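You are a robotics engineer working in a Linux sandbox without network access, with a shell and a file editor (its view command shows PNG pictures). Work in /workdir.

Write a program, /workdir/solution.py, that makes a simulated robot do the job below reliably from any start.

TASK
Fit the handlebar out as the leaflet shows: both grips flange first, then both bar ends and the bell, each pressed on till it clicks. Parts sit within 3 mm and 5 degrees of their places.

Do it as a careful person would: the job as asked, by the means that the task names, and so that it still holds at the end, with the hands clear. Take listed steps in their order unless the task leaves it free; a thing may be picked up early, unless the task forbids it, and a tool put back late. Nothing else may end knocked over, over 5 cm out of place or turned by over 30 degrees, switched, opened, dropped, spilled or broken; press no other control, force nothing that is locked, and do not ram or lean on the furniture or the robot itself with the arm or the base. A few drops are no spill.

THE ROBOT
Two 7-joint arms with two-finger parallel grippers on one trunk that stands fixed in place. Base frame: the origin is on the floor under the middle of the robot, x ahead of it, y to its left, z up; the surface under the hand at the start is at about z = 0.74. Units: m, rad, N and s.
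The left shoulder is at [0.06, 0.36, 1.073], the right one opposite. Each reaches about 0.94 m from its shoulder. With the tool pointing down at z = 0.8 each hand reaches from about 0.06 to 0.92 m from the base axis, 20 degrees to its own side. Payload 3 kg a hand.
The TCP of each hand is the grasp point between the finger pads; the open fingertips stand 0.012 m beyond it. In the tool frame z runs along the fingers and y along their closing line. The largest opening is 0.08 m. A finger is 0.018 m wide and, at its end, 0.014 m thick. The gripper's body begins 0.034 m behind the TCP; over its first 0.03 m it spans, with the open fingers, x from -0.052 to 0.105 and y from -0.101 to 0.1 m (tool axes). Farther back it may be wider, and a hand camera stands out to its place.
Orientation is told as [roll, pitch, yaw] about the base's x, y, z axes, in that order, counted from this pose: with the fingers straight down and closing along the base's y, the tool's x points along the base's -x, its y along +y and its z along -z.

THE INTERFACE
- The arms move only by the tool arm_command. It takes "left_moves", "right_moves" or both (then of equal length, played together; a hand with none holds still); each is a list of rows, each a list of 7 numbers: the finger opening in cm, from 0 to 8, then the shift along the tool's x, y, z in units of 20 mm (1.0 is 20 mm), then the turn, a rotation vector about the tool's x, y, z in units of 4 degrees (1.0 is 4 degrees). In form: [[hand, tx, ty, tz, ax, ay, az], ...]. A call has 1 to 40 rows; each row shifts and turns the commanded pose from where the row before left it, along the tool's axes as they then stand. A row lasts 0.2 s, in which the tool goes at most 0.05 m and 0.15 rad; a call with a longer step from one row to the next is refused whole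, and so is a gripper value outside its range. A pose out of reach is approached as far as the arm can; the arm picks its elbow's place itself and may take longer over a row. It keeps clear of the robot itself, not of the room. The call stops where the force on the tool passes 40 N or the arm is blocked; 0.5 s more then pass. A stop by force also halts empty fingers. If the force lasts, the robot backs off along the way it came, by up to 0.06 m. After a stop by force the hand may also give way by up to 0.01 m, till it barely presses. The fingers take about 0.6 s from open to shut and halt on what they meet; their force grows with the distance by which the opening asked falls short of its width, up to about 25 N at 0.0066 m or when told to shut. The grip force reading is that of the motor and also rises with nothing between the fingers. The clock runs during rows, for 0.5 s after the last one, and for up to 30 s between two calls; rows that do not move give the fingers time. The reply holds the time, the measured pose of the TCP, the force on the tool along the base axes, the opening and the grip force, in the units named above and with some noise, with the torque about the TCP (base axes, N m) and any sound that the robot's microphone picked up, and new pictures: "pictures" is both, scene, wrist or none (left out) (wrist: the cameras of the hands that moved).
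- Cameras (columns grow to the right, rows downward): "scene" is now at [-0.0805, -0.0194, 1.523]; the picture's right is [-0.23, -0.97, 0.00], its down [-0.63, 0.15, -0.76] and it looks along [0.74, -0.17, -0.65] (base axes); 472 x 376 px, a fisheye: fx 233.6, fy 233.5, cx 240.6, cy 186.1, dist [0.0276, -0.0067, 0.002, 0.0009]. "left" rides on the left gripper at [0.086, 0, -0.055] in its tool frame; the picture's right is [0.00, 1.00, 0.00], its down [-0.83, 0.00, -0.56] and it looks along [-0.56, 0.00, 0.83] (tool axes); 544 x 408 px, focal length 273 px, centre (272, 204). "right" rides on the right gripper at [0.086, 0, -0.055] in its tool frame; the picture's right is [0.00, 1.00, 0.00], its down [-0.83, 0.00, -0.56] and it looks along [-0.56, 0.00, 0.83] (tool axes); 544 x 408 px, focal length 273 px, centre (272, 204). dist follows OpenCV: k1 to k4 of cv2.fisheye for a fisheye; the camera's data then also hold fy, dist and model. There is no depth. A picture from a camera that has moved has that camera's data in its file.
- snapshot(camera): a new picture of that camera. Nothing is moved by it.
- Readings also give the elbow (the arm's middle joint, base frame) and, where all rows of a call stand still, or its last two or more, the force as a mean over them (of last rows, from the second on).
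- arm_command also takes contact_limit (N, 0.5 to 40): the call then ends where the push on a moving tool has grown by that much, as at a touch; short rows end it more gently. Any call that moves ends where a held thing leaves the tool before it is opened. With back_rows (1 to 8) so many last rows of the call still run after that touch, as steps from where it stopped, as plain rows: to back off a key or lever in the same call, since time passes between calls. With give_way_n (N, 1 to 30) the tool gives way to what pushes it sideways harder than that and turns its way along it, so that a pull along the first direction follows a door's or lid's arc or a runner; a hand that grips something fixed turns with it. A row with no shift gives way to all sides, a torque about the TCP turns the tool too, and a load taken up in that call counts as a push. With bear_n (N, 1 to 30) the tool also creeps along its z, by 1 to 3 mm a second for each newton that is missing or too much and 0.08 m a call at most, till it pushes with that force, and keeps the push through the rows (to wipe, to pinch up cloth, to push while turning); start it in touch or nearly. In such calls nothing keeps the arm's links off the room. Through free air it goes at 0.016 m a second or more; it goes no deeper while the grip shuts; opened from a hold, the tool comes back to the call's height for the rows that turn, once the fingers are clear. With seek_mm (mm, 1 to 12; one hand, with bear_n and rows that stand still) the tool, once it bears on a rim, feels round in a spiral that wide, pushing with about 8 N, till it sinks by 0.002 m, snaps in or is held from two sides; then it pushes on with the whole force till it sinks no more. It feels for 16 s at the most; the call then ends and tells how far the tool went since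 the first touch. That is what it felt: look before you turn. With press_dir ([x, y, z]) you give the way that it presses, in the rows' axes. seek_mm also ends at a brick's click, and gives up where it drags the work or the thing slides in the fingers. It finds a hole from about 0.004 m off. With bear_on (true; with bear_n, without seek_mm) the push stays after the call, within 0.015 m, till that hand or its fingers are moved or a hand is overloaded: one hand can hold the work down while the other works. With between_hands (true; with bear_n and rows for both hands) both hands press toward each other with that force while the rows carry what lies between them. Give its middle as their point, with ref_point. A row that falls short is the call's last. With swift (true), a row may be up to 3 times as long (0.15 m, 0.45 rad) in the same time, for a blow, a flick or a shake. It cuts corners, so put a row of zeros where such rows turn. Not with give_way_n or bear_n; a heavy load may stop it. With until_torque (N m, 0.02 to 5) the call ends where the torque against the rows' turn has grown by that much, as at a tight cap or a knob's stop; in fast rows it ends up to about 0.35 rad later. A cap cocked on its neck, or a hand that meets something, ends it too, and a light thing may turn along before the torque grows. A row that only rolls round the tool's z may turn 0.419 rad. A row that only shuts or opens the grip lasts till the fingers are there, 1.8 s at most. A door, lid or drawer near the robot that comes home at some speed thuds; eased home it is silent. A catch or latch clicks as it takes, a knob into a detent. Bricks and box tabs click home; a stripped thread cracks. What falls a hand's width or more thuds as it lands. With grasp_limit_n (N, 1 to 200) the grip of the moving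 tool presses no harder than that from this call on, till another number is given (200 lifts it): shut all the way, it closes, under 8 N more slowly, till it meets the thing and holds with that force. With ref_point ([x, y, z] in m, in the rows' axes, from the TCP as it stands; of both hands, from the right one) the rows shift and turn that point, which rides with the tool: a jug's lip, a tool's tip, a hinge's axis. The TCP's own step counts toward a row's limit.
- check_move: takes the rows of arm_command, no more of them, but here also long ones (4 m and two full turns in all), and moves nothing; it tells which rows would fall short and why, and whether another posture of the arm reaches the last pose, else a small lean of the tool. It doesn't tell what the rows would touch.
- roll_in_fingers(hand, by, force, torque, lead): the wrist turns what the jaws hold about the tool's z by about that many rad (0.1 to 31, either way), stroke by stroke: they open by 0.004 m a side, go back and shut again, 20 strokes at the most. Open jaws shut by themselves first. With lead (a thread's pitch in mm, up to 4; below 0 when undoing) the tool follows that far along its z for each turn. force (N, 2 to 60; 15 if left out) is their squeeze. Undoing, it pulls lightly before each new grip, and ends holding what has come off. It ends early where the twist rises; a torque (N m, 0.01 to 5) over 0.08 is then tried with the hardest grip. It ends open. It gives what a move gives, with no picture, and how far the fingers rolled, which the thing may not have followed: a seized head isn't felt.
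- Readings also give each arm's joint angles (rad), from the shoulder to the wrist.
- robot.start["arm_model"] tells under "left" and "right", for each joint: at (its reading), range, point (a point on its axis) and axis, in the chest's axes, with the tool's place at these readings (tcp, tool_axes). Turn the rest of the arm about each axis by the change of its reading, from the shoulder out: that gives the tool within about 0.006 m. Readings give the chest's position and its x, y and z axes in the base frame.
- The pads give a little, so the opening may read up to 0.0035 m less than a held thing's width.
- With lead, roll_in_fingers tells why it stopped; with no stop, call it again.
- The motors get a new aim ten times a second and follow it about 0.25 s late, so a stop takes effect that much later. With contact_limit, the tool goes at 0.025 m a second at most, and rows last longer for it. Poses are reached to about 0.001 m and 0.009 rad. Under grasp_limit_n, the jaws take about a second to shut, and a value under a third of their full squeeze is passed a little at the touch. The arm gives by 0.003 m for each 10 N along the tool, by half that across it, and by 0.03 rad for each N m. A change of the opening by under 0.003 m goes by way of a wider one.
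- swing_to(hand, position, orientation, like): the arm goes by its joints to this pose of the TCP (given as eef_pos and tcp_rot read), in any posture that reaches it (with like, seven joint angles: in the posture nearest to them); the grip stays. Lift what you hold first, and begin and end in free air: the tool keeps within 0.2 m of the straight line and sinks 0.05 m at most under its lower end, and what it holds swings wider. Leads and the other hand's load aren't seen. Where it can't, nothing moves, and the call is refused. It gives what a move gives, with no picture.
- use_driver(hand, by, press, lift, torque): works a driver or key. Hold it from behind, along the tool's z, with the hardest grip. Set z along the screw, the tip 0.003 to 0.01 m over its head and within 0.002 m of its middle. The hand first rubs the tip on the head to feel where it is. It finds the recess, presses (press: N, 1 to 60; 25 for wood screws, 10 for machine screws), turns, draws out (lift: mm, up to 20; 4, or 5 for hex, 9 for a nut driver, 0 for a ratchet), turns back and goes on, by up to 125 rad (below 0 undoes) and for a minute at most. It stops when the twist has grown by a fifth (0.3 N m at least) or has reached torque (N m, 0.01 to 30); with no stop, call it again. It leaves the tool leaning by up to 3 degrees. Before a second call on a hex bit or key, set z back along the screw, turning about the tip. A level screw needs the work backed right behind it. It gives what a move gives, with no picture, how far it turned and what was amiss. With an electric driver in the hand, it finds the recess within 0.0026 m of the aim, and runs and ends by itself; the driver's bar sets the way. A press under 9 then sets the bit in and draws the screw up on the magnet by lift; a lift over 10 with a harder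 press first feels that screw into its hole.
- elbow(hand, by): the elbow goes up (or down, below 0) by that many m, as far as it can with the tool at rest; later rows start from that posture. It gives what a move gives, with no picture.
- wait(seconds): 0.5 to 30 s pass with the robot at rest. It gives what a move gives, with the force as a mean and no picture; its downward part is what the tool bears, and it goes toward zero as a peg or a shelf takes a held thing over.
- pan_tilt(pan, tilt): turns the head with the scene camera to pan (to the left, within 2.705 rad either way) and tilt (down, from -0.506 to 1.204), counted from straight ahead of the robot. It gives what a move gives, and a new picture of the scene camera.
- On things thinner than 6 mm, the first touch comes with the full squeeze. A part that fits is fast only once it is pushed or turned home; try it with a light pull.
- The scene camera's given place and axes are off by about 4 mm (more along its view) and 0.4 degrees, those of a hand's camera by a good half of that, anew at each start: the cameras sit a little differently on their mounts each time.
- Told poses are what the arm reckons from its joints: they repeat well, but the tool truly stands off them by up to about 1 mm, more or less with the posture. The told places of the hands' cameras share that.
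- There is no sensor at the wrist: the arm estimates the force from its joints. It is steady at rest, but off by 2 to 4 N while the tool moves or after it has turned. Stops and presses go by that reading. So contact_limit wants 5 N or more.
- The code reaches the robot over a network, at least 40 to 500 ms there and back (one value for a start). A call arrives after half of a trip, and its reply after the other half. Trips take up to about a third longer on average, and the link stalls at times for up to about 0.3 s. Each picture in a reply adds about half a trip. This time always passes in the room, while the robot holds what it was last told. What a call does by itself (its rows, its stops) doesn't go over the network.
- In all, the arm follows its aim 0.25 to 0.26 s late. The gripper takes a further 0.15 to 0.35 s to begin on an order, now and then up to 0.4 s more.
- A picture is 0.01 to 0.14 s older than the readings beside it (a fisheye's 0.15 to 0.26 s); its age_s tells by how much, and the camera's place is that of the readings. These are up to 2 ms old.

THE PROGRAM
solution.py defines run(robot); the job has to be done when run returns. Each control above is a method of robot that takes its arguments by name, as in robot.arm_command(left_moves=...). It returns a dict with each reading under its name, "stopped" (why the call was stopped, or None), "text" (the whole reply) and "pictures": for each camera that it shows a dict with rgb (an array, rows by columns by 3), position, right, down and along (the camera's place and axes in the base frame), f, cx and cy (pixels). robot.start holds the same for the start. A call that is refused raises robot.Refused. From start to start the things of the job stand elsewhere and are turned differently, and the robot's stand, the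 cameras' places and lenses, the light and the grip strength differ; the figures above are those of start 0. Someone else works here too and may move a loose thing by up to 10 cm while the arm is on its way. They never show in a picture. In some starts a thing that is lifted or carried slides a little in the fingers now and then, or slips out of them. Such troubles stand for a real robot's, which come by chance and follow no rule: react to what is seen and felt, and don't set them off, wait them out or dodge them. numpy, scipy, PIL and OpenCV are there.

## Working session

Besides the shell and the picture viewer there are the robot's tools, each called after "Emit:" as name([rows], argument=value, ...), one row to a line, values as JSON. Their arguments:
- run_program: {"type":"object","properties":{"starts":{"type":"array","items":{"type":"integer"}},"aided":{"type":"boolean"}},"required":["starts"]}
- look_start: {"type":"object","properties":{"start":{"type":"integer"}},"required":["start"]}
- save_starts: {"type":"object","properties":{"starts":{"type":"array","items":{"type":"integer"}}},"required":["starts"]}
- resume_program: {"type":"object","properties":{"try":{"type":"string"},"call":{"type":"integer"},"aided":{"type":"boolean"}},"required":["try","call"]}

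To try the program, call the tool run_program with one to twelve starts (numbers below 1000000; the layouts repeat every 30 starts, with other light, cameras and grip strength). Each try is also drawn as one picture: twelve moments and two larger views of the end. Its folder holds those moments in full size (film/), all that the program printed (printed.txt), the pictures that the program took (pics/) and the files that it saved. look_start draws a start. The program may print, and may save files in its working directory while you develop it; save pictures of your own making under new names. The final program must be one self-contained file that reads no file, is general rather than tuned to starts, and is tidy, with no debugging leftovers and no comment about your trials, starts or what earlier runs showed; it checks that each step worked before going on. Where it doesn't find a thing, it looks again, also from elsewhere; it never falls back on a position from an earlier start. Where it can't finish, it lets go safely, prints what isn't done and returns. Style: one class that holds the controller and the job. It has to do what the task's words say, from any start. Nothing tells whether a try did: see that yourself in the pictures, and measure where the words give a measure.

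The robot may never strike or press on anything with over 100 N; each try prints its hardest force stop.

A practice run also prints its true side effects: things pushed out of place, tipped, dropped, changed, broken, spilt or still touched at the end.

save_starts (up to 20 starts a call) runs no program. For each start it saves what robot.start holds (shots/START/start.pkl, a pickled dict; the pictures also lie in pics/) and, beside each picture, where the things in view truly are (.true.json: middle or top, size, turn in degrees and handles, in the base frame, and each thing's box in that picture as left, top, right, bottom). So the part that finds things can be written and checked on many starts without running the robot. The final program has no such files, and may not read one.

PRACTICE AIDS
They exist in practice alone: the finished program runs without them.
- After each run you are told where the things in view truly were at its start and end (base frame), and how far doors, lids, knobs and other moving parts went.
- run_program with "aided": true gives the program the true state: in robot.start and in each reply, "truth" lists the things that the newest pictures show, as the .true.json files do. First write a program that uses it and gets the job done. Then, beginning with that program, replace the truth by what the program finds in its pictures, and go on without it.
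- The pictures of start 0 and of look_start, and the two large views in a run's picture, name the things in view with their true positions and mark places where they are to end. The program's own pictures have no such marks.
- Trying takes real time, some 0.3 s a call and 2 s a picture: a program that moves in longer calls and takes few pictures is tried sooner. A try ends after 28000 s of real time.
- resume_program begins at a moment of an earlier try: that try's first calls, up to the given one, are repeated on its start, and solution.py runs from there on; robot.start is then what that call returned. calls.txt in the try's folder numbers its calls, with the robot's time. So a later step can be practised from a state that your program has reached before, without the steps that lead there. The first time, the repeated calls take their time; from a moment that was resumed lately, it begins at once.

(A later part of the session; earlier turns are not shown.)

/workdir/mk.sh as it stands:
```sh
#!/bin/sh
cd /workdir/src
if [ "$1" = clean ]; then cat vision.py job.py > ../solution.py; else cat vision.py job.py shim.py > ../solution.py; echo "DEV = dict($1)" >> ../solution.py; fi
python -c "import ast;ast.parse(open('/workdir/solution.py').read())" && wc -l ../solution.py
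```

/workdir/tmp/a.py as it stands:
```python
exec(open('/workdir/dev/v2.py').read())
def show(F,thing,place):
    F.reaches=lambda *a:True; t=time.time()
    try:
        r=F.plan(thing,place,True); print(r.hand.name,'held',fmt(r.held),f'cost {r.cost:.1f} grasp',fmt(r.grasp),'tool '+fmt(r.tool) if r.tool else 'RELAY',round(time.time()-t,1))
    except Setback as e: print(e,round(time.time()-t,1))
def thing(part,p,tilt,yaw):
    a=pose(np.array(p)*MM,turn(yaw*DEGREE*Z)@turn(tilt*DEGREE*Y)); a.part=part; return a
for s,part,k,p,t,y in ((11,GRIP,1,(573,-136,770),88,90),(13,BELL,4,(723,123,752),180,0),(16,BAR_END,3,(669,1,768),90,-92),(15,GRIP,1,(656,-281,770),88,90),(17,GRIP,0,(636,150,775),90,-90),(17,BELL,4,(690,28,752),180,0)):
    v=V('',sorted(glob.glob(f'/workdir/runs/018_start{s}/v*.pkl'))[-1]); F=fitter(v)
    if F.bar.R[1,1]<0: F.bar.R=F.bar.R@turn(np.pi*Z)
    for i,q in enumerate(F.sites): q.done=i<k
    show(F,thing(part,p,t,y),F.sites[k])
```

```bash
cd /workdir && cat src/vision.py
```

```text
"""Fits out a handlebar: both grips, then both bar ends, then the bell, each pressed on till it clicks.

The parts and the bar are bodies of revolution. Their outlines are fitted to the pictures of the hand
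cameras, which gives the pose of a part where it lies, its pose in the fingers and the pose of the bar.
"""
import re
from contextlib import suppress
from itertools import product
from types import SimpleNamespace as Record

import cv2
import numpy as np
from scipy.spatial.transform import Rotation

MM = 0.001
DEGREE = np.pi / 180
X, Y, Z = np.eye(3)
DOWN = np.diag([-1.0, 1.0, -1.0])
PRESS = 24  # N, the most that a part is pressed on with


# Poses

def unit(v):
    return v / np.maximum(np.linalg.norm(v, axis=-1, keepdims=True), 1e-12)


def turn(vector):
    return Rotation.from_rotvec(vector).as_matrix()


def angle(a, b):
    return np.arccos(np.clip(unit(a) @ unit(b), -1, 1))


def frame(axis, hint=Z):
    """The rotation whose z is axis and whose x is as near to hint as can be."""
    z = unit(axis)
    x = hint - z * (hint @ z)
    x = unit(x if np.linalg.norm(x) > 0.05 else X - z * z[0])
    return np.column_stack([x, np.cross(z, x), z])


def pose(p, R):
    return Record(p=np.array(p, float), R=np.array(R, float))


def chain(a, b):
    return pose(a.p + a.R @ b.p, a.R @ b.R)


def inverse(a):
    return pose(-a.R.T @ a.p, a.R.T)


def shifted(a, offset):
    return pose(a.p + offset, a.R)


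# The kit. Sizes are in mm; a part's z is the way it is pressed on.

def lathe(profile, rims=(), origin=(0, 0, 0), axis=Z):
    """A body of revolution: its profile and the circular edges that show, as (height, radius)."""
    return Record(profile=np.array(profile, float) * MM, rims=np.array(rims, float).reshape(-1, 2) * MM,
                  at=pose(np.array(origin) * MM, frame(axis)))


def ring(start, end, radius):
    return lathe([(start, radius), (end, radius)], list(product((start, end), (radius, 11.14))), axis=Y)


def hsv(image):
    return cv2.cvtColor(image / 255, cv2.COLOR_RGB2HSV).transpose(2, 0, 1)


def orange(image):
    hue, saturation, value = hsv(image)
    return np.float32((hue > 5) & (hue < 28) & (saturation > 0.62) & (value > 0.15))


def brass(image):
    hue, saturation, value = hsv(image)
    return np.float32((hue > 30) & (hue < 60) & (saturation > 0.6) & (value > 0.15))


def black(image):
    return -1.5 * np.log(np.clip(image.max(2), 35, 130) / 130)


def white(image):
    _, saturation, value = hsv(image)
    return np.clip(4 * (value - 0.35), 0, 1) * (saturation < 0.33)


def slate(image):
    _, saturation, value = hsv(image)
    return np.float32((saturation < 0.25) & (value < 0.55))


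BAR = [lathe([(-211.7, 11.14), (211.7, 11.14)], list(product((-211.7, 211.7), (11.14, 8.9))), axis=Y),
       ring(-92.1, -87.5, 14.19), ring(87.5, 92.1, 14.19), ring(-23.9, 23.9, 16.15), ring(48.2, 64, 13.24),
       lathe([(8, 8.9), (17.3, 8.9), (17.3, 4.05), (26.8, 4.05)], [(17.3, 8.9), (17.3, 4.05), (26.8, 4.05)],
             origin=(0, 56.1, 0)),
       lathe([(-85, 14.9), (-12, 14.9)])]
BAR_HEIGHT = 125 * MM
STEM = 110 * MM  # from the bar down to where it rocks in its socket
SOCKET_HEIGHT = 20 * MM
# The socket and the cradles on the board: x and y from the bar's foot, and the three sizes.
FIXTURES = [(0, 0, 57, 57, 41), (-140, 170, 31, 84, 12), (-140, -170, 31, 84, 12), (-140, 320, 31, 26, 12),
            (-140, -320, 31, 26, 12)]

# tilt: the degrees of its z from straight up once it is on the bar.
# holds: where along its z a part is gripped to be fitted; spare_holds also serve to lay it down anew.
# rests: how it can lie on a level surface, as (degrees of its z from straight up, height of its origin).
# marks: circles on its surface, as (height, radius, whether they are of the part's colour).
GRIP = Record(
    name='grip', colour=orange, length=120 * MM, width=31.7 * MM, middle=0.0, tip=60 * MM, travel=120 * MM,
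    tilt=90, holds=(0, -15, 15, -30, 30), spare_holds=(-45, 45),
    rests=[(88, 17.9), (0, 60), (180, 60)],
    marks=[(-40, 15.85, True), (0, 15.85, True), (40, 15.85, True)],
    model=[lathe([(-59.95, 15.85), (55.9, 15.85), (55.9, 19.85), (59.95, 19.85)],
                 [(-59.95, 15.85), (-59.95, 11.1), (55.9, 19.85), (59.95, 19.85)])])
BAR_END = Record(
    name='bar end', colour=black, length=31 * MM, width=31.4 * MM, middle=0.0, tip=18 * MM, travel=18 * MM,
    tilt=90, holds=(-10.5,), spare_holds=(-6, -2, 1),
    rests=[(90, 15.7), (117, 13.9), (0, 13.2), (180, 18)], marks=[],
    model=[lathe([(-13.15, 13.78), (-11.1, 15.69), (0, 15.69), (0, 8.52), (16.55, 8.52), (18.02, 7.04)],
                 [(-13.15, 13.78), (-11.1, 15.69), (0, 15.69), (16.55, 8.52), (18.02, 7.04)])])
BELL = Record(
    name='bell', colour=brass, length=40 * MM, width=39.8 * MM, middle=-18 * MM, tip=0.0, travel=9.5 * MM,
    tilt=180, holds=(-14, -17), spare_holds=(-10, -6),
    rests=[(180, 0), (150, 8.5), (106, 16.2), (90, 19.9), (60, 27), (25, 32), (0, 34)],
    marks=[(-30.5, 11.4, True), (-24.7, 17.7, True), (-14, 19.92, True), (-0.5, 8, False), (-0.5, 13, False)],
    model=[lathe([(-34.2, 3), (-33.2, 3), (-32.2, 7.5), (-30.5, 11.4), (-27.9, 15), (-24.7, 17.7), (-21.1, 19.4),
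                  (-17.5, 19.92), (-10.6, 19.92), (-10.6, 17.1), (-0.5, 17.1)],
                 [(-34.2, 3), (-10.6, 19.92), (-0.5, 17.1), (-0.5, 4.4)])])


# Outlines of models, and what hides them

def cones(model, at):
    """A model as rows of cone sections: base, axis, length and the two radii."""
    rows = []
    for piece in model:
        here = chain(at, piece.at)
        axis = here.R[:, 2]
        rows += [[*(here.p + s0 * axis), *axis, s1 - s0, r0, r1]
                 for (s0, r0), (s1, r1) in zip(piece.profile[:-1], piece.profile[1:]) if s1 > s0]
    return np.array(rows)


def finger_cones(tool, gap):
    rows, y = [], gap / 2 / MM
    for side, (a, b, radius) in product((-1, 1), (((0, y - 1, 1.5), (0, y + 17, 1.5), 13),
                                                  ((0, y + 11, -4), (0, y + 26, -30), 13),
                                                  ((0, y + 8, -36), (0, y + 40, -36), 16))):
        a, b = (tool.p + tool.R @ (np.array(v) * [MM, side * MM, MM]) for v in (a, b))
        rows.append([*a, *unit(b - a), np.linalg.norm(b - a), radius * MM, radius * MM])
    return np.array(rows)


def hidden(points, eye, solids, margin=0.15 * MM):
    """For each point, whether the line from it to the eye passes through one of the cones."""
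    base, axis, length, r0, r1 = solids[:, :3], solids[:, 3:6], *solids[:, 6:].T
    q, d = points[:, None] - base, (eye - points)[:, None]
    s, ds = (q * axis).sum(2), (d * axis).sum(2)
    ds = np.where(abs(ds) < 1e-9, 1e-9, ds)
    ends = np.sort([-s / ds, (length - s) / ds], axis=0)
    t0 = np.maximum(ends[0], 3 * margin / np.linalg.norm(d, axis=2))
    t1 = np.minimum(ends[1], 1)
    slope = (r1 - r0) / length
    r, dr = r0 - margin + slope * s, slope * ds
    a = (d * d).sum(2) - ds ** 2 - dr ** 2
    b = (q * d).sum(2) - s * ds - r * dr
    c = (q * q).sum(2) - s ** 2 - r ** 2
    deepest = np.clip(-b / np.maximum(a, 1e-12), t0, t1)
    least = np.min([(a * t + 2 * b) * t + c for t in (t0, t1, deepest)], axis=0)
    return ((t1 > t0) & (least < 0)).any(1)


def outline(model, at, eye, spacing):
    """Points on the rims and the silhouette of a model, and their tangents."""
    found = []
    for piece in model:
        here = chain(at, piece.at)
        e = here.R.T @ (eye - here.p)
        rise, flare = np.diff(piece.profile, axis=0).T
        s, r = piece.profile[:-1].T
        # A strip of the surface faces the eye within this angle of the eye's bearing.
        facing = np.arccos(np.clip((r * rise + flare * (e[2] - s))
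                                   / np.maximum(np.hypot(e[0], e[1]) * rise, 1e-12), -1, 1))
        runs = [(rim, rim, 0, np.pi) for rim in piece.rims]
        runs += [(a, b, limb, limb) for a, b, limb in zip(piece.profile, piece.profile[1:], facing) if 0 < limb < np.pi]
        runs += [(corner, corner, one, other) for corner, one, other in zip(piece.profile[1:], facing, facing[1:])
                 if one != other and not (piece.rims == corner).all(1).any()]
        for (a, b, first, last), side in product(runs, (-1, 1)):
            count = round((np.linalg.norm(b - a) + a[1] * abs(last - first)) / spacing)
            t = (np.arange(count)[:, None] + 0.5) / max(count, 1)
            around = np.arctan2(e[1], e[0]) + side * (first + t * (last - first))
            out = np.cos(around) * X + np.sin(around) * Y
            height, radius = np.hsplit(a + t * (b - a), 2)
            tangents = out @ [Y, -X, 0 * Z] if first != last else unit((b - a)[0] * Z + (b - a)[1] * out)
            found.append((here.p + (radius * out + height * Z) @ here.R.T, tangents @ here.R.T))
    return [np.concatenate(column) for column in zip(*found)]


def pad_edges(gap):
    """Points on the finger pads' edges in the tool frame, their tangents and outward directions."""
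    rows = []
    for side in (-1, 1):
        back, shank = side * (gap / 2 / MM + 9.44), side * (gap / 2 / MM + 8.15)
        rows += [((9.1, back, -3.8), (9.1, back, 7.5), (0, side, 0)),
                 ((6.1, shank, -5.8), (-5.9, shank, -5.8), (0, side, 0)),
                 ((9.1, back - 2 * side, 9.5), (9.1, back - 7 * side, 9.5), (0, 0, 1)),
                 ((-7.9, back - side, -5.8), (-7.9, back - 6 * side, -5.8), (-1, 0, 0))]
    a, b, out = np.repeat(np.array(rows), 12, axis=0).transpose(1, 0, 2)
    t = np.tile(np.linspace(0, 1, 12), len(rows))[:, None]
    return (a + t * (b - a)) * MM, unit(b - a), out


# Pictures. A view holds an image, its camera and the cones that block its sight.

WIDE = (8, 6, 4, 3, 2, 1.5, 1.5)  # how many pixels far edges are sought, round by round
NARROW = (3, 3, 2, 2, 1.5, 1.5)
FIXED = (1e-6, 1e-5)  # the spread of a pose that is only to be scored


def behind(view, model, at):
    """The view with a model in the way."""
    return Record(**{**vars(view), 'blocks': np.vstack([view.blocks, cones(model, at)])})


def project(view, points):
    q = (points - view.camera.p) @ view.camera.R
    return view.centre + view.f * q[..., :2] / np.maximum(q[..., 2:], 1e-3)


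def in_picture(view, pixels):
    return ((pixels > 3) & (pixels < np.array(view.image.shape[1::-1]) - 4)).all(-1)


def sample(image, pixels):
    return cv2.remap(image, np.float32(pixels), None, cv2.INTER_LINEAR, borderMode=cv2.BORDER_REPLICATE)


def normals(view, points, tangents):
    return unit((project(view, points + 1e-4 * tangents) - project(view, points))[:, ::-1] * [1, -1])


def seen_outline(model, at, view, spacing):
    """The outline points that the view can see, and their normals in the picture."""
    points, tangents = outline(model, at, view.camera.p, spacing)
    keep = in_picture(view, project(view, points))
    keep[keep] = ~hidden(points[keep], view.camera.p, np.vstack([cones(model, at), view.blocks]))
    return points[keep], normals(view, points[keep], tangents[keep])


def nearest_edges(image, pixels, n, reach):
    """Along each normal, the offset in pixels to the best colour edge within reach, and its contrast."""
    offsets = np.arange(-reach - 1.5, reach + 1.6, 0.5)
    line = pixels[:, None] + offsets[:, None] * n[:, None]
    beside = (n[:, ::-1] * [1, -1])[:, None]
    profile = sum(sample(image, line + k * beside) for k in (-1, 0, 1)) / 3
    jump = np.sqrt(((profile[:, 4:] - profile[:, :-4]) ** 2).mean(2))
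    offsets = offsets[3:-3]
    left, middle, right = jump[:, :-2], jump[:, 1:-1], jump[:, 2:]
    merit = np.sqrt(middle) * ((middle >= left) & (middle > right)) * np.exp(-0.5 * (offsets / reach) ** 2)
    best = np.arange(len(n)), merit.argmax(1)
    fine = 0.25 * (right[best] - left[best]) / np.maximum(2 * middle[best] - left[best] - right[best], 1e-6)
    offset = offsets[best[1]] + np.clip(fine, -0.25, 0.25)
    edge = pixels[:, None] + offset[:, None, None] * n[:, None]
    askew = np.sqrt(((sample(image, edge + beside) - sample(image, edge - beside)) ** 2).mean((1, 2)))
    return offset, middle[best] * (merit[best] > 0) * (askew < 0.6 * middle[best] + 2)


def jacobian(view, points, n, pivot):
    """How far the points move along their normals, in pixels, for a shift and a turn about the pivot."""
    q = (points - view.camera.p) @ view.camera.R
    slope = np.column_stack([n, -(n * q[:, :2]).sum(1) / q[:, 2]]) * view.f / q[:, 2:] @ view.camera.R.T
    return np.hstack([slope, np.cross(points - pivot, slope)])


def robust_step(J, miss, weight, spread, drift, scale):
    """The shift and turn that best undo the misses, heedless of outliers and held back by the spread."""
    prior, step = np.diag(np.repeat(spread, 3) ** -2.0), np.zeros(6)
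    for widen in (4, 2, 1.4, 1, 1):
        w = weight / (1 + ((miss - J @ step) / (scale * widen)) ** 2) ** 2 / (2 * scale) ** 2
        step = np.linalg.solve(J.T * w @ J + prior, J.T @ (w * miss) - prior @ drift)
    return step


def nudged(at, step):
    return pose(at.p + step[:3], turn(step[3:]) @ at.R)


def calibrate(view, tool, gap):
    """Moves the view's camera to where the open finger pads show it to be; gives the share of edges that agree."""
    points, tangents, out = (v @ tool.R.T for v in pad_edges(gap))
    points = points + tool.p
    pixels, n = project(view, points), normals(view, points, tangents)
    n *= np.sign(((project(view, points + MM * out) - pixels) * n).sum(1))[:, None]
    shifts = np.mgrid[-30:31, -30:31].reshape(2, -1, 1).transpose(1, 2, 0)
    shade = np.log(view.image.mean(2) + 10)
    for pad in np.split(np.arange(len(points)), 2):
        moved = pixels[pad] + shifts
        contrast = sample(shade, moved + 2 * n[pad]) - sample(shade, moved - 2 * n[pad])
        pixels[pad] += shifts[np.clip(contrast, -1, 0.6).mean(1).argmax()]
    drift = np.zeros(6)
    for reach in (3, 3, 2, 1.5):
        offset, contrast = nearest_edges(view.image, pixels, n, reach)
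        miss = ((pixels - project(view, points)) * n).sum(1) + offset
        step = robust_step(-jacobian(view, points, n, view.camera.p), miss, np.clip(contrast / 30, 0, 1),
                           (2.5 * MM, 0.004), drift, max(0.4, np.median(abs(miss)) / 2))
        drift += step
        view.camera = nudged(view.camera, step)
        pixels = project(view, points)
    return np.mean(abs(miss) < 0.8)


def matches(model, at, view, reach):
    """For the outline of a model: its jacobian, and the offset and contrast of the picture's edges near it."""
    pixel = np.linalg.norm(at.p - view.camera.p) / view.f
    points, n = seen_outline(model, at, view, np.clip(3 * pixel, MM, 3 * MM))
    if not len(points):
        return np.zeros((0, 6)), np.zeros(0), np.zeros(0)
    offset, contrast = nearest_edges(view.image, project(view, points), n, reach)
    depth = (points - view.camera.p) @ view.camera.R[:, 2]
    beyond = points + n @ view.camera.R.T[:2] * ((offset + 2 * np.sign(offset)) * depth / view.f)[:, None]
    own = ~hidden(beyond, view.camera.p, view.blocks)
    return jacobian(view, points, n, at.p)[own], offset[own], contrast[own]


def refine(model, guess, views, spread=(0.02, 0.5), reaches=WIDE):
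    """The pose near guess whose outline lies on the views' edges, with the share that does as its score."""
    at, drift = pose(guess.p, guess.R), np.zeros(6)
    for reach in reaches:
        J, miss, contrast = map(np.concatenate, zip(*(matches(model, at, view, reach) for view in views)))
        if len(miss) < 20:
            return Record(p=guess.p, R=guess.R, score=0.0)
        step = robust_step(J, miss, np.clip(contrast / 12, 0, 1) ** 2, spread, drift, max(0.5, reach / 3))
        drift += step
        at = nudged(at, step)
    at.score = np.mean((abs(miss - J @ step) < 0.8) * np.clip(contrast / 6, 0, 1))
    return at


def best_fit(model, guesses, views, spread):
    return max((refine(model, guess, views, spread, reaches) for guess, reaches in product(guesses, (WIDE, NARROW))),
               key=lambda fit: fit.score)


def colour_match(part, at, view):
    """1 where the part's marks have the colours they should in the view, down to 0 where none has."""
    if not part.marks:
        return 1.0
    around = np.arange(16) * np.pi / 8
    points = at.p + MM * np.array([(radius * np.cos(a), radius * np.sin(a), height)
                                   for height, radius, _ in part.marks for a in around]) @ at.R.T
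    right = (part.colour(sample(view.image, project(view, points)[None]))[0] > 0.5) == np.repeat(
        [mark[2] for mark in part.marks], len(around))
    seen = ~hidden(points, view.camera.p, np.vstack([cones(part.model, at), view.blocks]))
    return min((right[seen].sum() + 1) / (0.6 * seen.sum() + 1), 1)


def locate(model, guesses, view, radius, grain, plane=(X, Y), spread=(0.01, 0.3), judge=lambda at: 1):
    """Slides each guess about in a plane over the picture's edges, refines the likeliest and gives the best."""
    steps = np.arange(-(radius // grain), radius // grain + 1) * grain
    shifts = np.array(list(product(steps, steps))) @ np.array(plane)
    width = max(1.0, 0.7 * grain * view.f / np.linalg.norm(guesses[0].p - view.camera.p))
    image = cv2.GaussianBlur(view.image, (0, 0), width / 2)
    ranked = []
    for guess in guesses:
        points, n = seen_outline(model, guess, view, 2 * grain)
        if len(points) >= 10:
            pixels = project(view, points + shifts[:, None])
            contrast = abs(sample(image, pixels + width * n) - sample(image, pixels - width * n)).mean(2)
            merit = (contrast / (contrast + 15)).mean(1)
            best = shifted(guess, shifts[merit.argmax()])
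            ranked.append((merit.max() * judge(best), best))
    ranked.sort(key=lambda entry: -entry[0])
    reaches = np.maximum(np.array([3, 2, 1.5, 1, 0.5, 0, 0]) * width, 1.5).round(1)
    fits = [refine(model, guess, [view], spread, reaches) for _, guess in ranked[:6]]
    for fit in fits:
        fit.score *= judge(fit)
    return max(fits, key=lambda fit: fit.score, default=Record(p=guesses[0].p, R=guesses[0].R, score=0.0))


def blobs(view, colour, height, size):
    """Places on a level plane where the view shows a patch of that colour and size; those on the board first."""
    cell = 2.5 * MM
    x, y = np.mgrid[0.15:1.1:cell, -0.9:0.9:cell]
    points = np.dstack([x, y, np.full_like(x, height)])
    pixels = project(view, points)
    plan = cv2.morphologyEx(sample(colour(view.image), pixels), cv2.MORPH_TOPHAT, np.ones((35, 35)))
    plan = cv2.GaussianBlur(plan * in_picture(view, pixels), (0, 0), size / 4 / cell)
    peaks = (plan == cv2.dilate(plan, np.ones((15, 15)))) & (plan > 0.06)
    board = cv2.blur(sample(slate(view.image), pixels), (61, 61))
    points = points[peaks][np.argsort(-(plan * (board + 0.1))[peaks])]
    return points[~hidden(points, view.camera.p, view.blocks)]


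def locate_lying(part, guesses, view, radius, grain):
    """Locates a loose part, with a doubt going to the way it usually lies."""
    def judge(at):
        usual = abs(angle(at.R[:, 2], Z) / DEGREE - part.rests[0][0]) < 10
        return colour_match(part, at, view) * (1 if usual else 0.92)

    return locate(part.model, guesses, view, radius, grain, judge=judge)


def overlap(a, b):
    """Whether two located parts take up the same room."""
    cores = [at.p + (at.part.middle + np.linspace(-0.5, 0.5, 12)[:, None] * (at.part.length - at.part.width))
             * at.R[:, 2] for at in (a, b)]
    return np.linalg.norm(cores[0][:, None] - cores[1], axis=2).min() < 0.38 * (a.part.width + b.part.width)


def resting_poses(part, place, floor):
    """The ways a part can lie on the floor with its middle over a place."""
    poses = []
    for tilt, height in part.rests:
        count = 1 + int(2 * np.pi * np.sin(tilt * DEGREE) * part.length / (12 * MM))
        for yaw in np.arange(count) * 2 * np.pi / count:
            R = turn(yaw * Z) @ turn(tilt * DEGREE * Y)
            poses.append(pose([*(place - part.middle * R[:, 2])[:2], floor + height * MM], R))
    return poses
```

```bash
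cd /workdir && cat src/shim.py dev/v2.py dev/sum.sh dev/ed.py; sed -i 's/for s,part,site,p,t,y/for s,part,k,p,t,y/; s/q.done=i<site/q.done=i<k/; s/F.sites\[site\]/F.sites[k]/' tmp/a.py && python tmp/a.py
```

```text
# ---- development shim
import pickle, time, traceback, sys
np.set_printoptions(precision=1, suppress=True, linewidth=220)
_print = print
_log = open('log.txt', 'w')
def log(*a): _print(*a, file=_log, flush=True)
def print(*a): _print(*[str(x)[:110] for x in a]); log('>>', *a)
def fmt(a):
    z = a.R[:, 2]
    return f"{a.p*1000} t{angle(z,Z)/DEGREE:.1f} y{np.arctan2(z[1],z[0])/DEGREE:.1f}" + (f" s{a.score:.2f}" if hasattr(a, 'score') else '')
class Spy:
    def __init__(s, robot): s._r = robot; s.start = robot.start; s.Refused = robot.Refused; s.n = 0; s.truth = robot.start.get('truth', [])
    def __getattr__(s, k):
        f = getattr(s._r, k)
        def call(**a):
            r = f(**a); s.n += 1
            if r.get('pictures'): s.truth = r.get('truth', [])
            if k == 'check_move':
                if 'short' in r['text']: log(f'#{s.n} check', r['text'][:150])
                return r
            hs = [h for h in ('left', 'right') if h + '_moves' in a or a.get('hand') == h]
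            ex = [l for l in r['text'].split('\n') if not l.startswith(('left_', 'right_', 'chest', 'head ', 'time_s', 'pictures', 'left joints allow', 'right joints allow', 'stops so far'))]
            for h in hs:
                log(f"#{s.n} t{r['time_s']:.0f} {h[0]} n{len(a.get(h+'_moves',[]))}{' L%g'%a['contact_limit'] if 'contact_limit' in a else ''}{' pic' if r.get('pictures') else ''}", np.array(r[h + '_eef_pos']) * 1000, np.degrees(r[h + '_tcp_rot']), 'F', r[h + '_wrist_force'], f"g{r[h+'_finger_gap']*1000:.1f}", (r['stopped'] or '').replace("the force on the tool changed by as much as was asked; the commanded pose now lies on the row's line, as far along as the tool got", 'TOUCH'), [e for e in ex if not e.startswith('stopped')] or '')
            return r
        return call
def traced(name, show):
    f = getattr(Fitter, name)
    def g(self, *a, **k):
        t = time.process_time()
        try: r = f(self, *a, **k)
        except Setback as e:
            if not hasattr(e, 'told'): e.told = 1; log(f'  !! {name}: {e}')
            raise
        m = show(self, r, *a)
        if m is not None: log(f'  = {name} ({time.process_time()-t:.1f}s)', m)
        return r
    setattr(Fitter, name, g)
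def tr(self, *names):
    return ' | '.join(f"{t['name'].split()[-1]} {np.array(t['centre'])*1000} t{t['tilt']}" for t in self.robot.truth if any(n in t['name'] for n in names))
def keep(self, v, hand):
    pickle.dump(dict(rgb=v.image.astype(np.uint8), camera=v.camera, f=v.f, centre=v.centre, tool=v.tool, gap=self.gap(hand), hand=hand.name, bar=self.bar, held=hand.held if hand.part else None,
                     part=hand.part and hand.part.name, done=[p.done for p in self.sites], floor=self.floor, truth=self.robot.truth), open(f'v{self.robot.n:03d}.pkl', 'wb'))
traced('view', lambda s, r, hand: keep(s, r, hand))
traced('find_bar', lambda s, r, *a: r and f'{s.bar.p*1000} {Rotation.from_matrix(s.bar.R).as_rotvec(degrees=True)} s{s.bar.score:.2f}')
traced('see_bar', lambda s, r, *a: f'{s.bar.p*1000} {Rotation.from_matrix(s.bar.R).as_rotvec(degrees=True)} s{s.bar.score:.2f} T {tr(s,"silver")}')
traced('survey', lambda s, r, *a: '; '.join(f'{t.part.name} {fmt(t)}' for t in s.loose))
traced('sightings', lambda s, r, part, v: f'{part.name}: ' + '; '.join(fmt(t) for t in r) + ' T ' + tr(s, part.name))
traced('find', lambda s, r, *a: fmt(r))
traced('plan', lambda s, r, *a: r and f'{r.hand.name} held {fmt(r.held)} cost {r.cost:.2f} grasp {fmt(r.grasp)} yaw {heading(r.hand.side,r.grasp)[0]/DEGREE:.0f} ' + (f'tool {fmt(r.tool)} yaw {heading(r.hand.side,r.tool)[0]/DEGREE:.0f}' if r.tool else 'RELAY'))
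traced('lay_tool', lambda s, r, h: f'{fmt(r)} part {fmt(chain(r, h.held))}')
traced('see_held', lambda s, r, hand, v: f'{fmt(hand.held)} s{_last[0].score:.2f} world {fmt(chain(v.tool,hand.held))} T {tr(s,hand.part.name)}')
traced('inspect', lambda s, r, p: f'{p.name} done={p.done} ' + (f'{fmt(r)} off {fmt(chain(inverse(chain(s.bar,p.seat)),r))}' if r else 'none') + ' T ' + tr(s, p.part.name))
traced('press', lambda s, r, h, p: f'{p.name} fast={r} clicked={s.clicked}')
traced('approach', lambda s, r, t, *a: fmt(t))
traced('has_slid', lambda s, r, h: f'{r} {fmt(h.held)}')
traced('take', lambda s, r, *a: fmt(r.hand.held))
traced('lay_down', lambda s, r, *a: '')
_refine, _last = refine, [None]
def refine(*a, **k):
    _last[0] = _refine(*a, **k); return _last[0]
_move = Fitter.move
def move(self, hand, *goals, **k):
    if k.get('stride') == 0.015 and k.get('pictures') and hand.part:
        place = next(p for p in self.sites if not p.done)
        place.drops = getattr(place, 'drops', 0) + 1
        path = [step for a, b in zip((hand.aim,) + goals, goals) for step in route(hand.side, a, b, 0.015)]
        log(f'  carry {len(goals)} corners {len(path)} rows')
        if place.drops <= DEV.get('drop', {}).get(place.part.name, 0):
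            rng = np.random.default_rng(int(abs(hand.aim.p).sum() * 1e6))
            n = int(rng.uniform(0.2, 0.95) * min(len(path), 38))
            rows = self.rows(hand, path[:n + 2])
            for r in rows[hand.name + '_moves'][max(n - 2, 0):]: r[0] = 8
            log('  DROP'); self.reading = self.robot.arm_command(**rows); hand.aim = path[:n + 2][-1]
            self.set_fingers(hand, 0.0)
    return _move(self, hand, *goals, **k)
Fitter.move = move
def run(robot):
    F = Fitter(Spy(robot))
    for p in F.sites[:DEV.get('done', 0)]: p.done = p.fast = True
    F.run()
import sys,os,glob,types
_src=open('/workdir/src/vision.py').read()+open('/workdir/src/job.py').read()
exec(compile(_src,'sol','exec'))
_t=open('/workdir/dev/v1.py').read().split('\n',2)[2]
exec(_t)
PARTS={p.name:p for p in(GRIP,BAR_END,BELL)}
def V(run,n):
    d=load(glob.glob(f'/workdir/runs/{run}*/v{n:03d}.pkl')[0] if isinstance(n,int) else n); v=Record(**d); v.image=np.float32(v.rgb); v.fingers=v.blocks=finger_cones(v.tool,v.gap); return v
def fmt(a):
    z=a.R[:,2]; return f"{(a.p*1000).round(1)} t{angle(z,Z)/DEGREE:.1f} y{np.arctan2(z[1],z[0])/DEGREE:.1f}"+(f" s{a.score:.2f}" if hasattr(a,'score') else '')
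def fitter(v):
    st=load('/workdir/shots/0/start.pkl'); F=Fitter(Record(start=st)); F.bar=v.bar; F.floor=v.floor
    for p,d in zip(F.sites,v.done): p.done=d
    return F
def out(ims,cols): cv2.imwrite('/workdir/tmp/m.png',tile(ims,cols))
#!/bin/sh
for r in /workdir/runs/$1_*; do echo "== $(basename $r)"; grep -E "^>>|stopped|thud|short|fast=False|done=False|RELAY|none T" $r/log.txt | grep -v "n2[78] L10.*TOUCH" | cut -c1-${2:-170}; done
class Ed:
    def __init__(s,f): s.f='/workdir/src/'+f; s.t=open(s.f).read()
    def rep(s,a,b):
        assert s.t.count(a)==1,(s.t.count(a),a); s.t=s.t.replace(a,b)
    def span(s,start,end,new):
        a=s.t.index(start); b=s.t.index(end,a); s.t=s.t[:a]+new+s.t[b:]
    def save(s): open(s.f,'w').write(s.t)
v,j=Ed('vision.py'),Ed('job.py')
right held [-40.7   0.   22.6] t70.0 y180.0 cost 14.2 grasp [ 574.3 -182.2  775.6] t155.9 y113.6 RELAY 6.3
there is no way to take hold of the bell 3.8
left held [0.  2.4 3. ] t90.0 y-90.0 cost 10.1 grasp [667.9  -1.4 770.8] t160.0 y-2.0 RELAY 1.6
right held [-42.3   0.   18.4] t70.0 y180.0 cost 11.6 grasp [ 656.  -327.1  771.2] t158.0 y90.0 RELAY 2.6
left held [0. 0. 3.] t90.0 y180.0 cost 0.6 grasp [636. 150. 778.] t180.0 y0.0 tool [775.7 131.6 878.3] t179.2 y-90.2 0.4
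left held [ 2.4  0.  16.8] t10.0 y0.0 cost 0.6 grasp [689.5  28.2 769. ] t170.0 y-20.0 tool [775.1  36.9 911.4] t169.4 y-52.8 0.5
```

```bash
cd /workdir && ./mk.sh ""
```

```text
1234 ../solution.py
```

Emit:
run_program(starts=[12,15,19,20,21,22], aided=true)

```text
start 12: the program ran to its end; ended at 359 s after 151 calls; force stops 0; side effects: none; picture: runs/019_start12/film.png
truly, at the start (base frame, m): orange handlebar grip middle [0.636, 0.25, 0.775], turned -74.0 degrees; black bar end middle [0.636, 0.398, 0.775], turned -90.0 degrees; orange handlebar grip middle [0.636, -0.09, 0.775], turned -105.0 degrees; black bar end middle [0.636, -0.237, 0.775], turned -90.0 degrees; brass bell middle [0.693, 0.319, 0.768], turned -5.0 degrees; silver handlebar middle [0.776, 0.08, 0.828], turned -90.0 degrees
truly, at the end (base frame, m): orange handlebar grip middle [0.775, 0.232, 0.877], turned 1.0 degrees; orange handlebar grip middle [0.777, -0.072, 0.877], turned 0.0 degrees; black bar end middle [0.777, -0.129, 0.877], turned 176.0 degrees; brass bell middle [0.775, 0.136, 0.911], turned -45.0 degrees
All five parts are on.

start 15: the program ran to its end; ended at 344 s after 152 calls; force stops 0; side effects: none; picture: runs/019_start15/film.png
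truly, at the start (base frame, m): orange handlebar grip middle [0.586, 0.05, 0.775], turned -74.0 degrees; black bar end middle [0.586, 0.198, 0.775], turned -90.0 degrees; orange handlebar grip middle [0.586, -0.29, 0.775], turned -106.0 degrees; black bar end middle [0.586, -0.437, 0.775], turned -90.0 degrees; brass bell middle [0.663, 0.059, 0.768], turned 13.0 degrees; silver handlebar middle [0.726, -0.12, 0.828], turned -90.0 degrees; handlebar kit board middle [0.666, -0.12, 0.766], turned -90.0 degrees
truly, at the end (base frame, m): orange handlebar grip middle [0.725, 0.032, 0.877], turned 26.0 degrees; orange handlebar grip middle [0.725, -0.272, 0.877], turned 174.0 degrees; black bar end middle [0.725, -0.33, 0.877], turned 6.0 degrees; brass bell middle [0.725, -0.064, 0.911], turned -43.0 degrees; white axle bolt pack middle [0.646, 0.55, 0.751], turned -86.0 degrees
bell: the bell does not lie as it did
All five parts are on.

start 19: the program ran to its end; ended at 346 s after 149 calls; force stops 0; side effects: none; picture: runs/019_start19/film.png
truly, at the start (base frame, m): orange handlebar grip middle [0.586, 0.05, 0.775], turned -75.0 degrees; black bar end middle [0.586, 0.197, 0.775], turned -90.0 degrees; orange handlebar grip middle [0.586, -0.29, 0.775], turned -105.0 degrees; black bar end middle [0.586, -0.437, 0.775], turned -90.0 degrees; brass bell middle [0.646, -0.101, 0.768], turned 147.0 degrees; silver handlebar middle [0.726, -0.12, 0.828], turned -90.0 degrees
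truly, at the end (base frame, m): orange handlebar grip middle [0.725, 0.032, 0.877], turned 177.0 degrees; black bar end middle [0.724, 0.09, 0.877], turned 5.0 degrees; orange handlebar grip middle [0.727, -0.272, 0.877], turned 1.0 degrees; black bar end middle [0.727, -0.33, 0.877], turned 2.0 degrees; brass bell middle [0.725, -0.064, 0.911], turned -162.0 degrees; white axle bolt pack middle [0.646, 0.55, 0.751], turned -86.0 degrees
All five parts are on.

start 20: the program ran to its end; ended at 358 s after 151 calls; force stops 0; side effects: none; picture: runs/019_start20/film.png
truly, at the start (base frame, m): orange handlebar grip middle [0.586, 0.2, 0.775], turned -76.0 degrees; black bar end middle [0.586, 0.347, 0.775], turned -90.0 degrees; orange handlebar grip middle [0.586, -0.14, 0.775], turned -104.0 degrees; black bar end middle [0.586, -0.287, 0.775], turned -90.0 degrees; brass bell middle [0.61, 0.09, 0.768], turned -20.0 degrees; silver handlebar middle [0.726, 0.03, 0.828], turned -90.0 degrees; handlebar kit board middle [0.666, 0.03, 0.766], turned -90.0 degrees
truly, at the end (base frame, m): orange handlebar grip middle [0.726, 0.182, 0.877], turned 179.0 degrees; orange handlebar grip middle [0.727, -0.122, 0.877], turned 179.0 degrees; black bar end middle [0.727, -0.18, 0.877], turned 177.0 degrees; brass bell middle [0.726, 0.086, 0.911], turned -50.0 degrees
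All five parts are on.

start 21: the program ran to its end; ended at 308 s after 150 calls; force stops 0; side effects: none; picture: runs/019_start21/film.png
truly, at the start (base frame, m): orange handlebar grip middle [0.636, 0.15, 0.775], turned -75.0 degrees; black bar end middle [0.636, 0.298, 0.775], turned -90.0 degrees; orange handlebar grip middle [0.636, -0.19, 0.775], turned -104.0 degrees; black bar end middle [0.636, -0.337, 0.775], turned -90.0 degrees; brass bell middle [0.675, 0.043, 0.768], turned -96.0 degrees; silver handlebar middle [0.776, -0.02, 0.828], turned -90.0 degrees
truly, at the end (base frame, m): orange handlebar grip middle [0.776, 0.132, 0.877], turned 16.0 degrees; orange handlebar grip middle [0.776, -0.172, 0.877], turned -180.0 degrees; black bar end middle [0.776, -0.229, 0.877], turned -180.0 degrees; brass bell middle [0.776, 0.036, 0.911], turned -164.0 degrees
All five parts are on.

start 22: the program ran to its end; ended at 342 s after 160 calls; force stops 0; side effects: none; picture: runs/019_start22/film.png
truly, at the start (base frame, m): orange handlebar grip middle [0.636, 0.15, 0.775], turned -79.0 degrees; black bar end middle [0.636, 0.297, 0.775], turned -90.0 degrees; orange handlebar grip middle [0.636, -0.19, 0.775], turned -101.0 degrees; black bar end middle [0.636, -0.337, 0.775], turned -90.0 degrees; brass bell middle [0.592, 0.012, 0.768], turned 58.0 degrees; silver handlebar middle [0.776, -0.02, 0.828], turned -90.0 degrees
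truly, at the end (base frame, m): orange handlebar grip middle [0.776, 0.132, 0.877], turned 177.0 degrees; orange handlebar grip middle [0.776, -0.172, 0.877], turned 174.0 degrees; black bar end middle [0.776, -0.23, 0.877], turned 4.0 degrees; brass bell middle [0.776, 0.036, 0.911], turned 22.0 degrees
All five parts are on.
```

View /workdir/runs/019_start12/film.png

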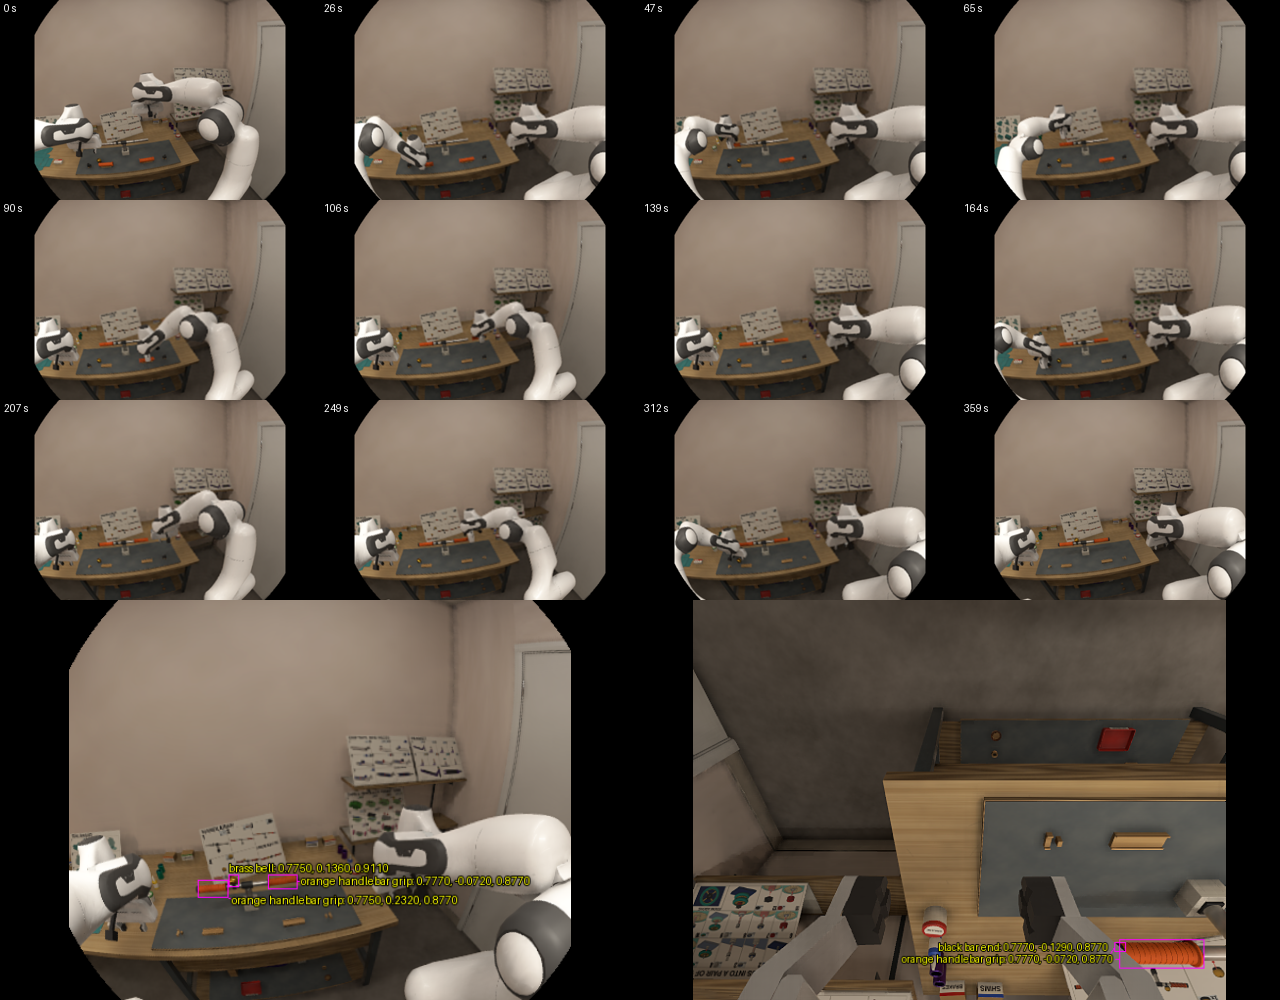

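```bash
cd /workdir && dev/sum.sh 019; ls runs/019_start12 runs/019_start12/film | head -80 | tr '\n' ' '
```

```text
== 019_start12
>> All five parts are on.
== 019_start15
>> bell: the bell does not lie as it did
>> All five parts are on.
== 019_start19
>> All five parts are on.
== 019_start20
>> All five parts are on.
== 019_start21
#40 t92 r n5 L10 [ 634.1 -189.7  779.8] [-9.9  0.8 89.9] F [-1.9, -0.3, 1.6] g30.4 stopped in row 3 (right hand): TOUCH 
>> All five parts are on.
== 019_start22
>> All five parts are on.
runs/019_start12: calls.txt film film.png log.txt pics printed.txt solution.py v001.pkl v002.pkl v004.pkl v006.pkl v007.pkl v008.pkl v011.pkl v015.pkl v017.pkl v026.pkl v027.pkl v029.pkl v031.pkl v032.pkl v033.pkl v036.pkl v040.pkl v042.pkl v052.pkl v053.pkl v055.pkl v057.pkl v058.pkl v059.pkl v062.pkl v066.pkl v068.pkl v083.pkl v084.pkl v086.pkl v088.pkl v089.pkl v090.pkl v093.pkl v098.pkl v102.pkl v117.pkl v118.pkl v120.pkl v121.pkl v123.pkl v125.pkl v127.pkl v128.pkl v129.pkl v132.pkl v137.pkl v140.pkl v149.pkl v150.pkl  runs/019_start12/film: 00_0s.png 01_26s.png 02_47s.png 03_65s.png 04_90s.png 05_106s.png 06_139s.png 07_164s.png 08_207s.png 09_249s.png 10_312s.png 11_359s.png 
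```

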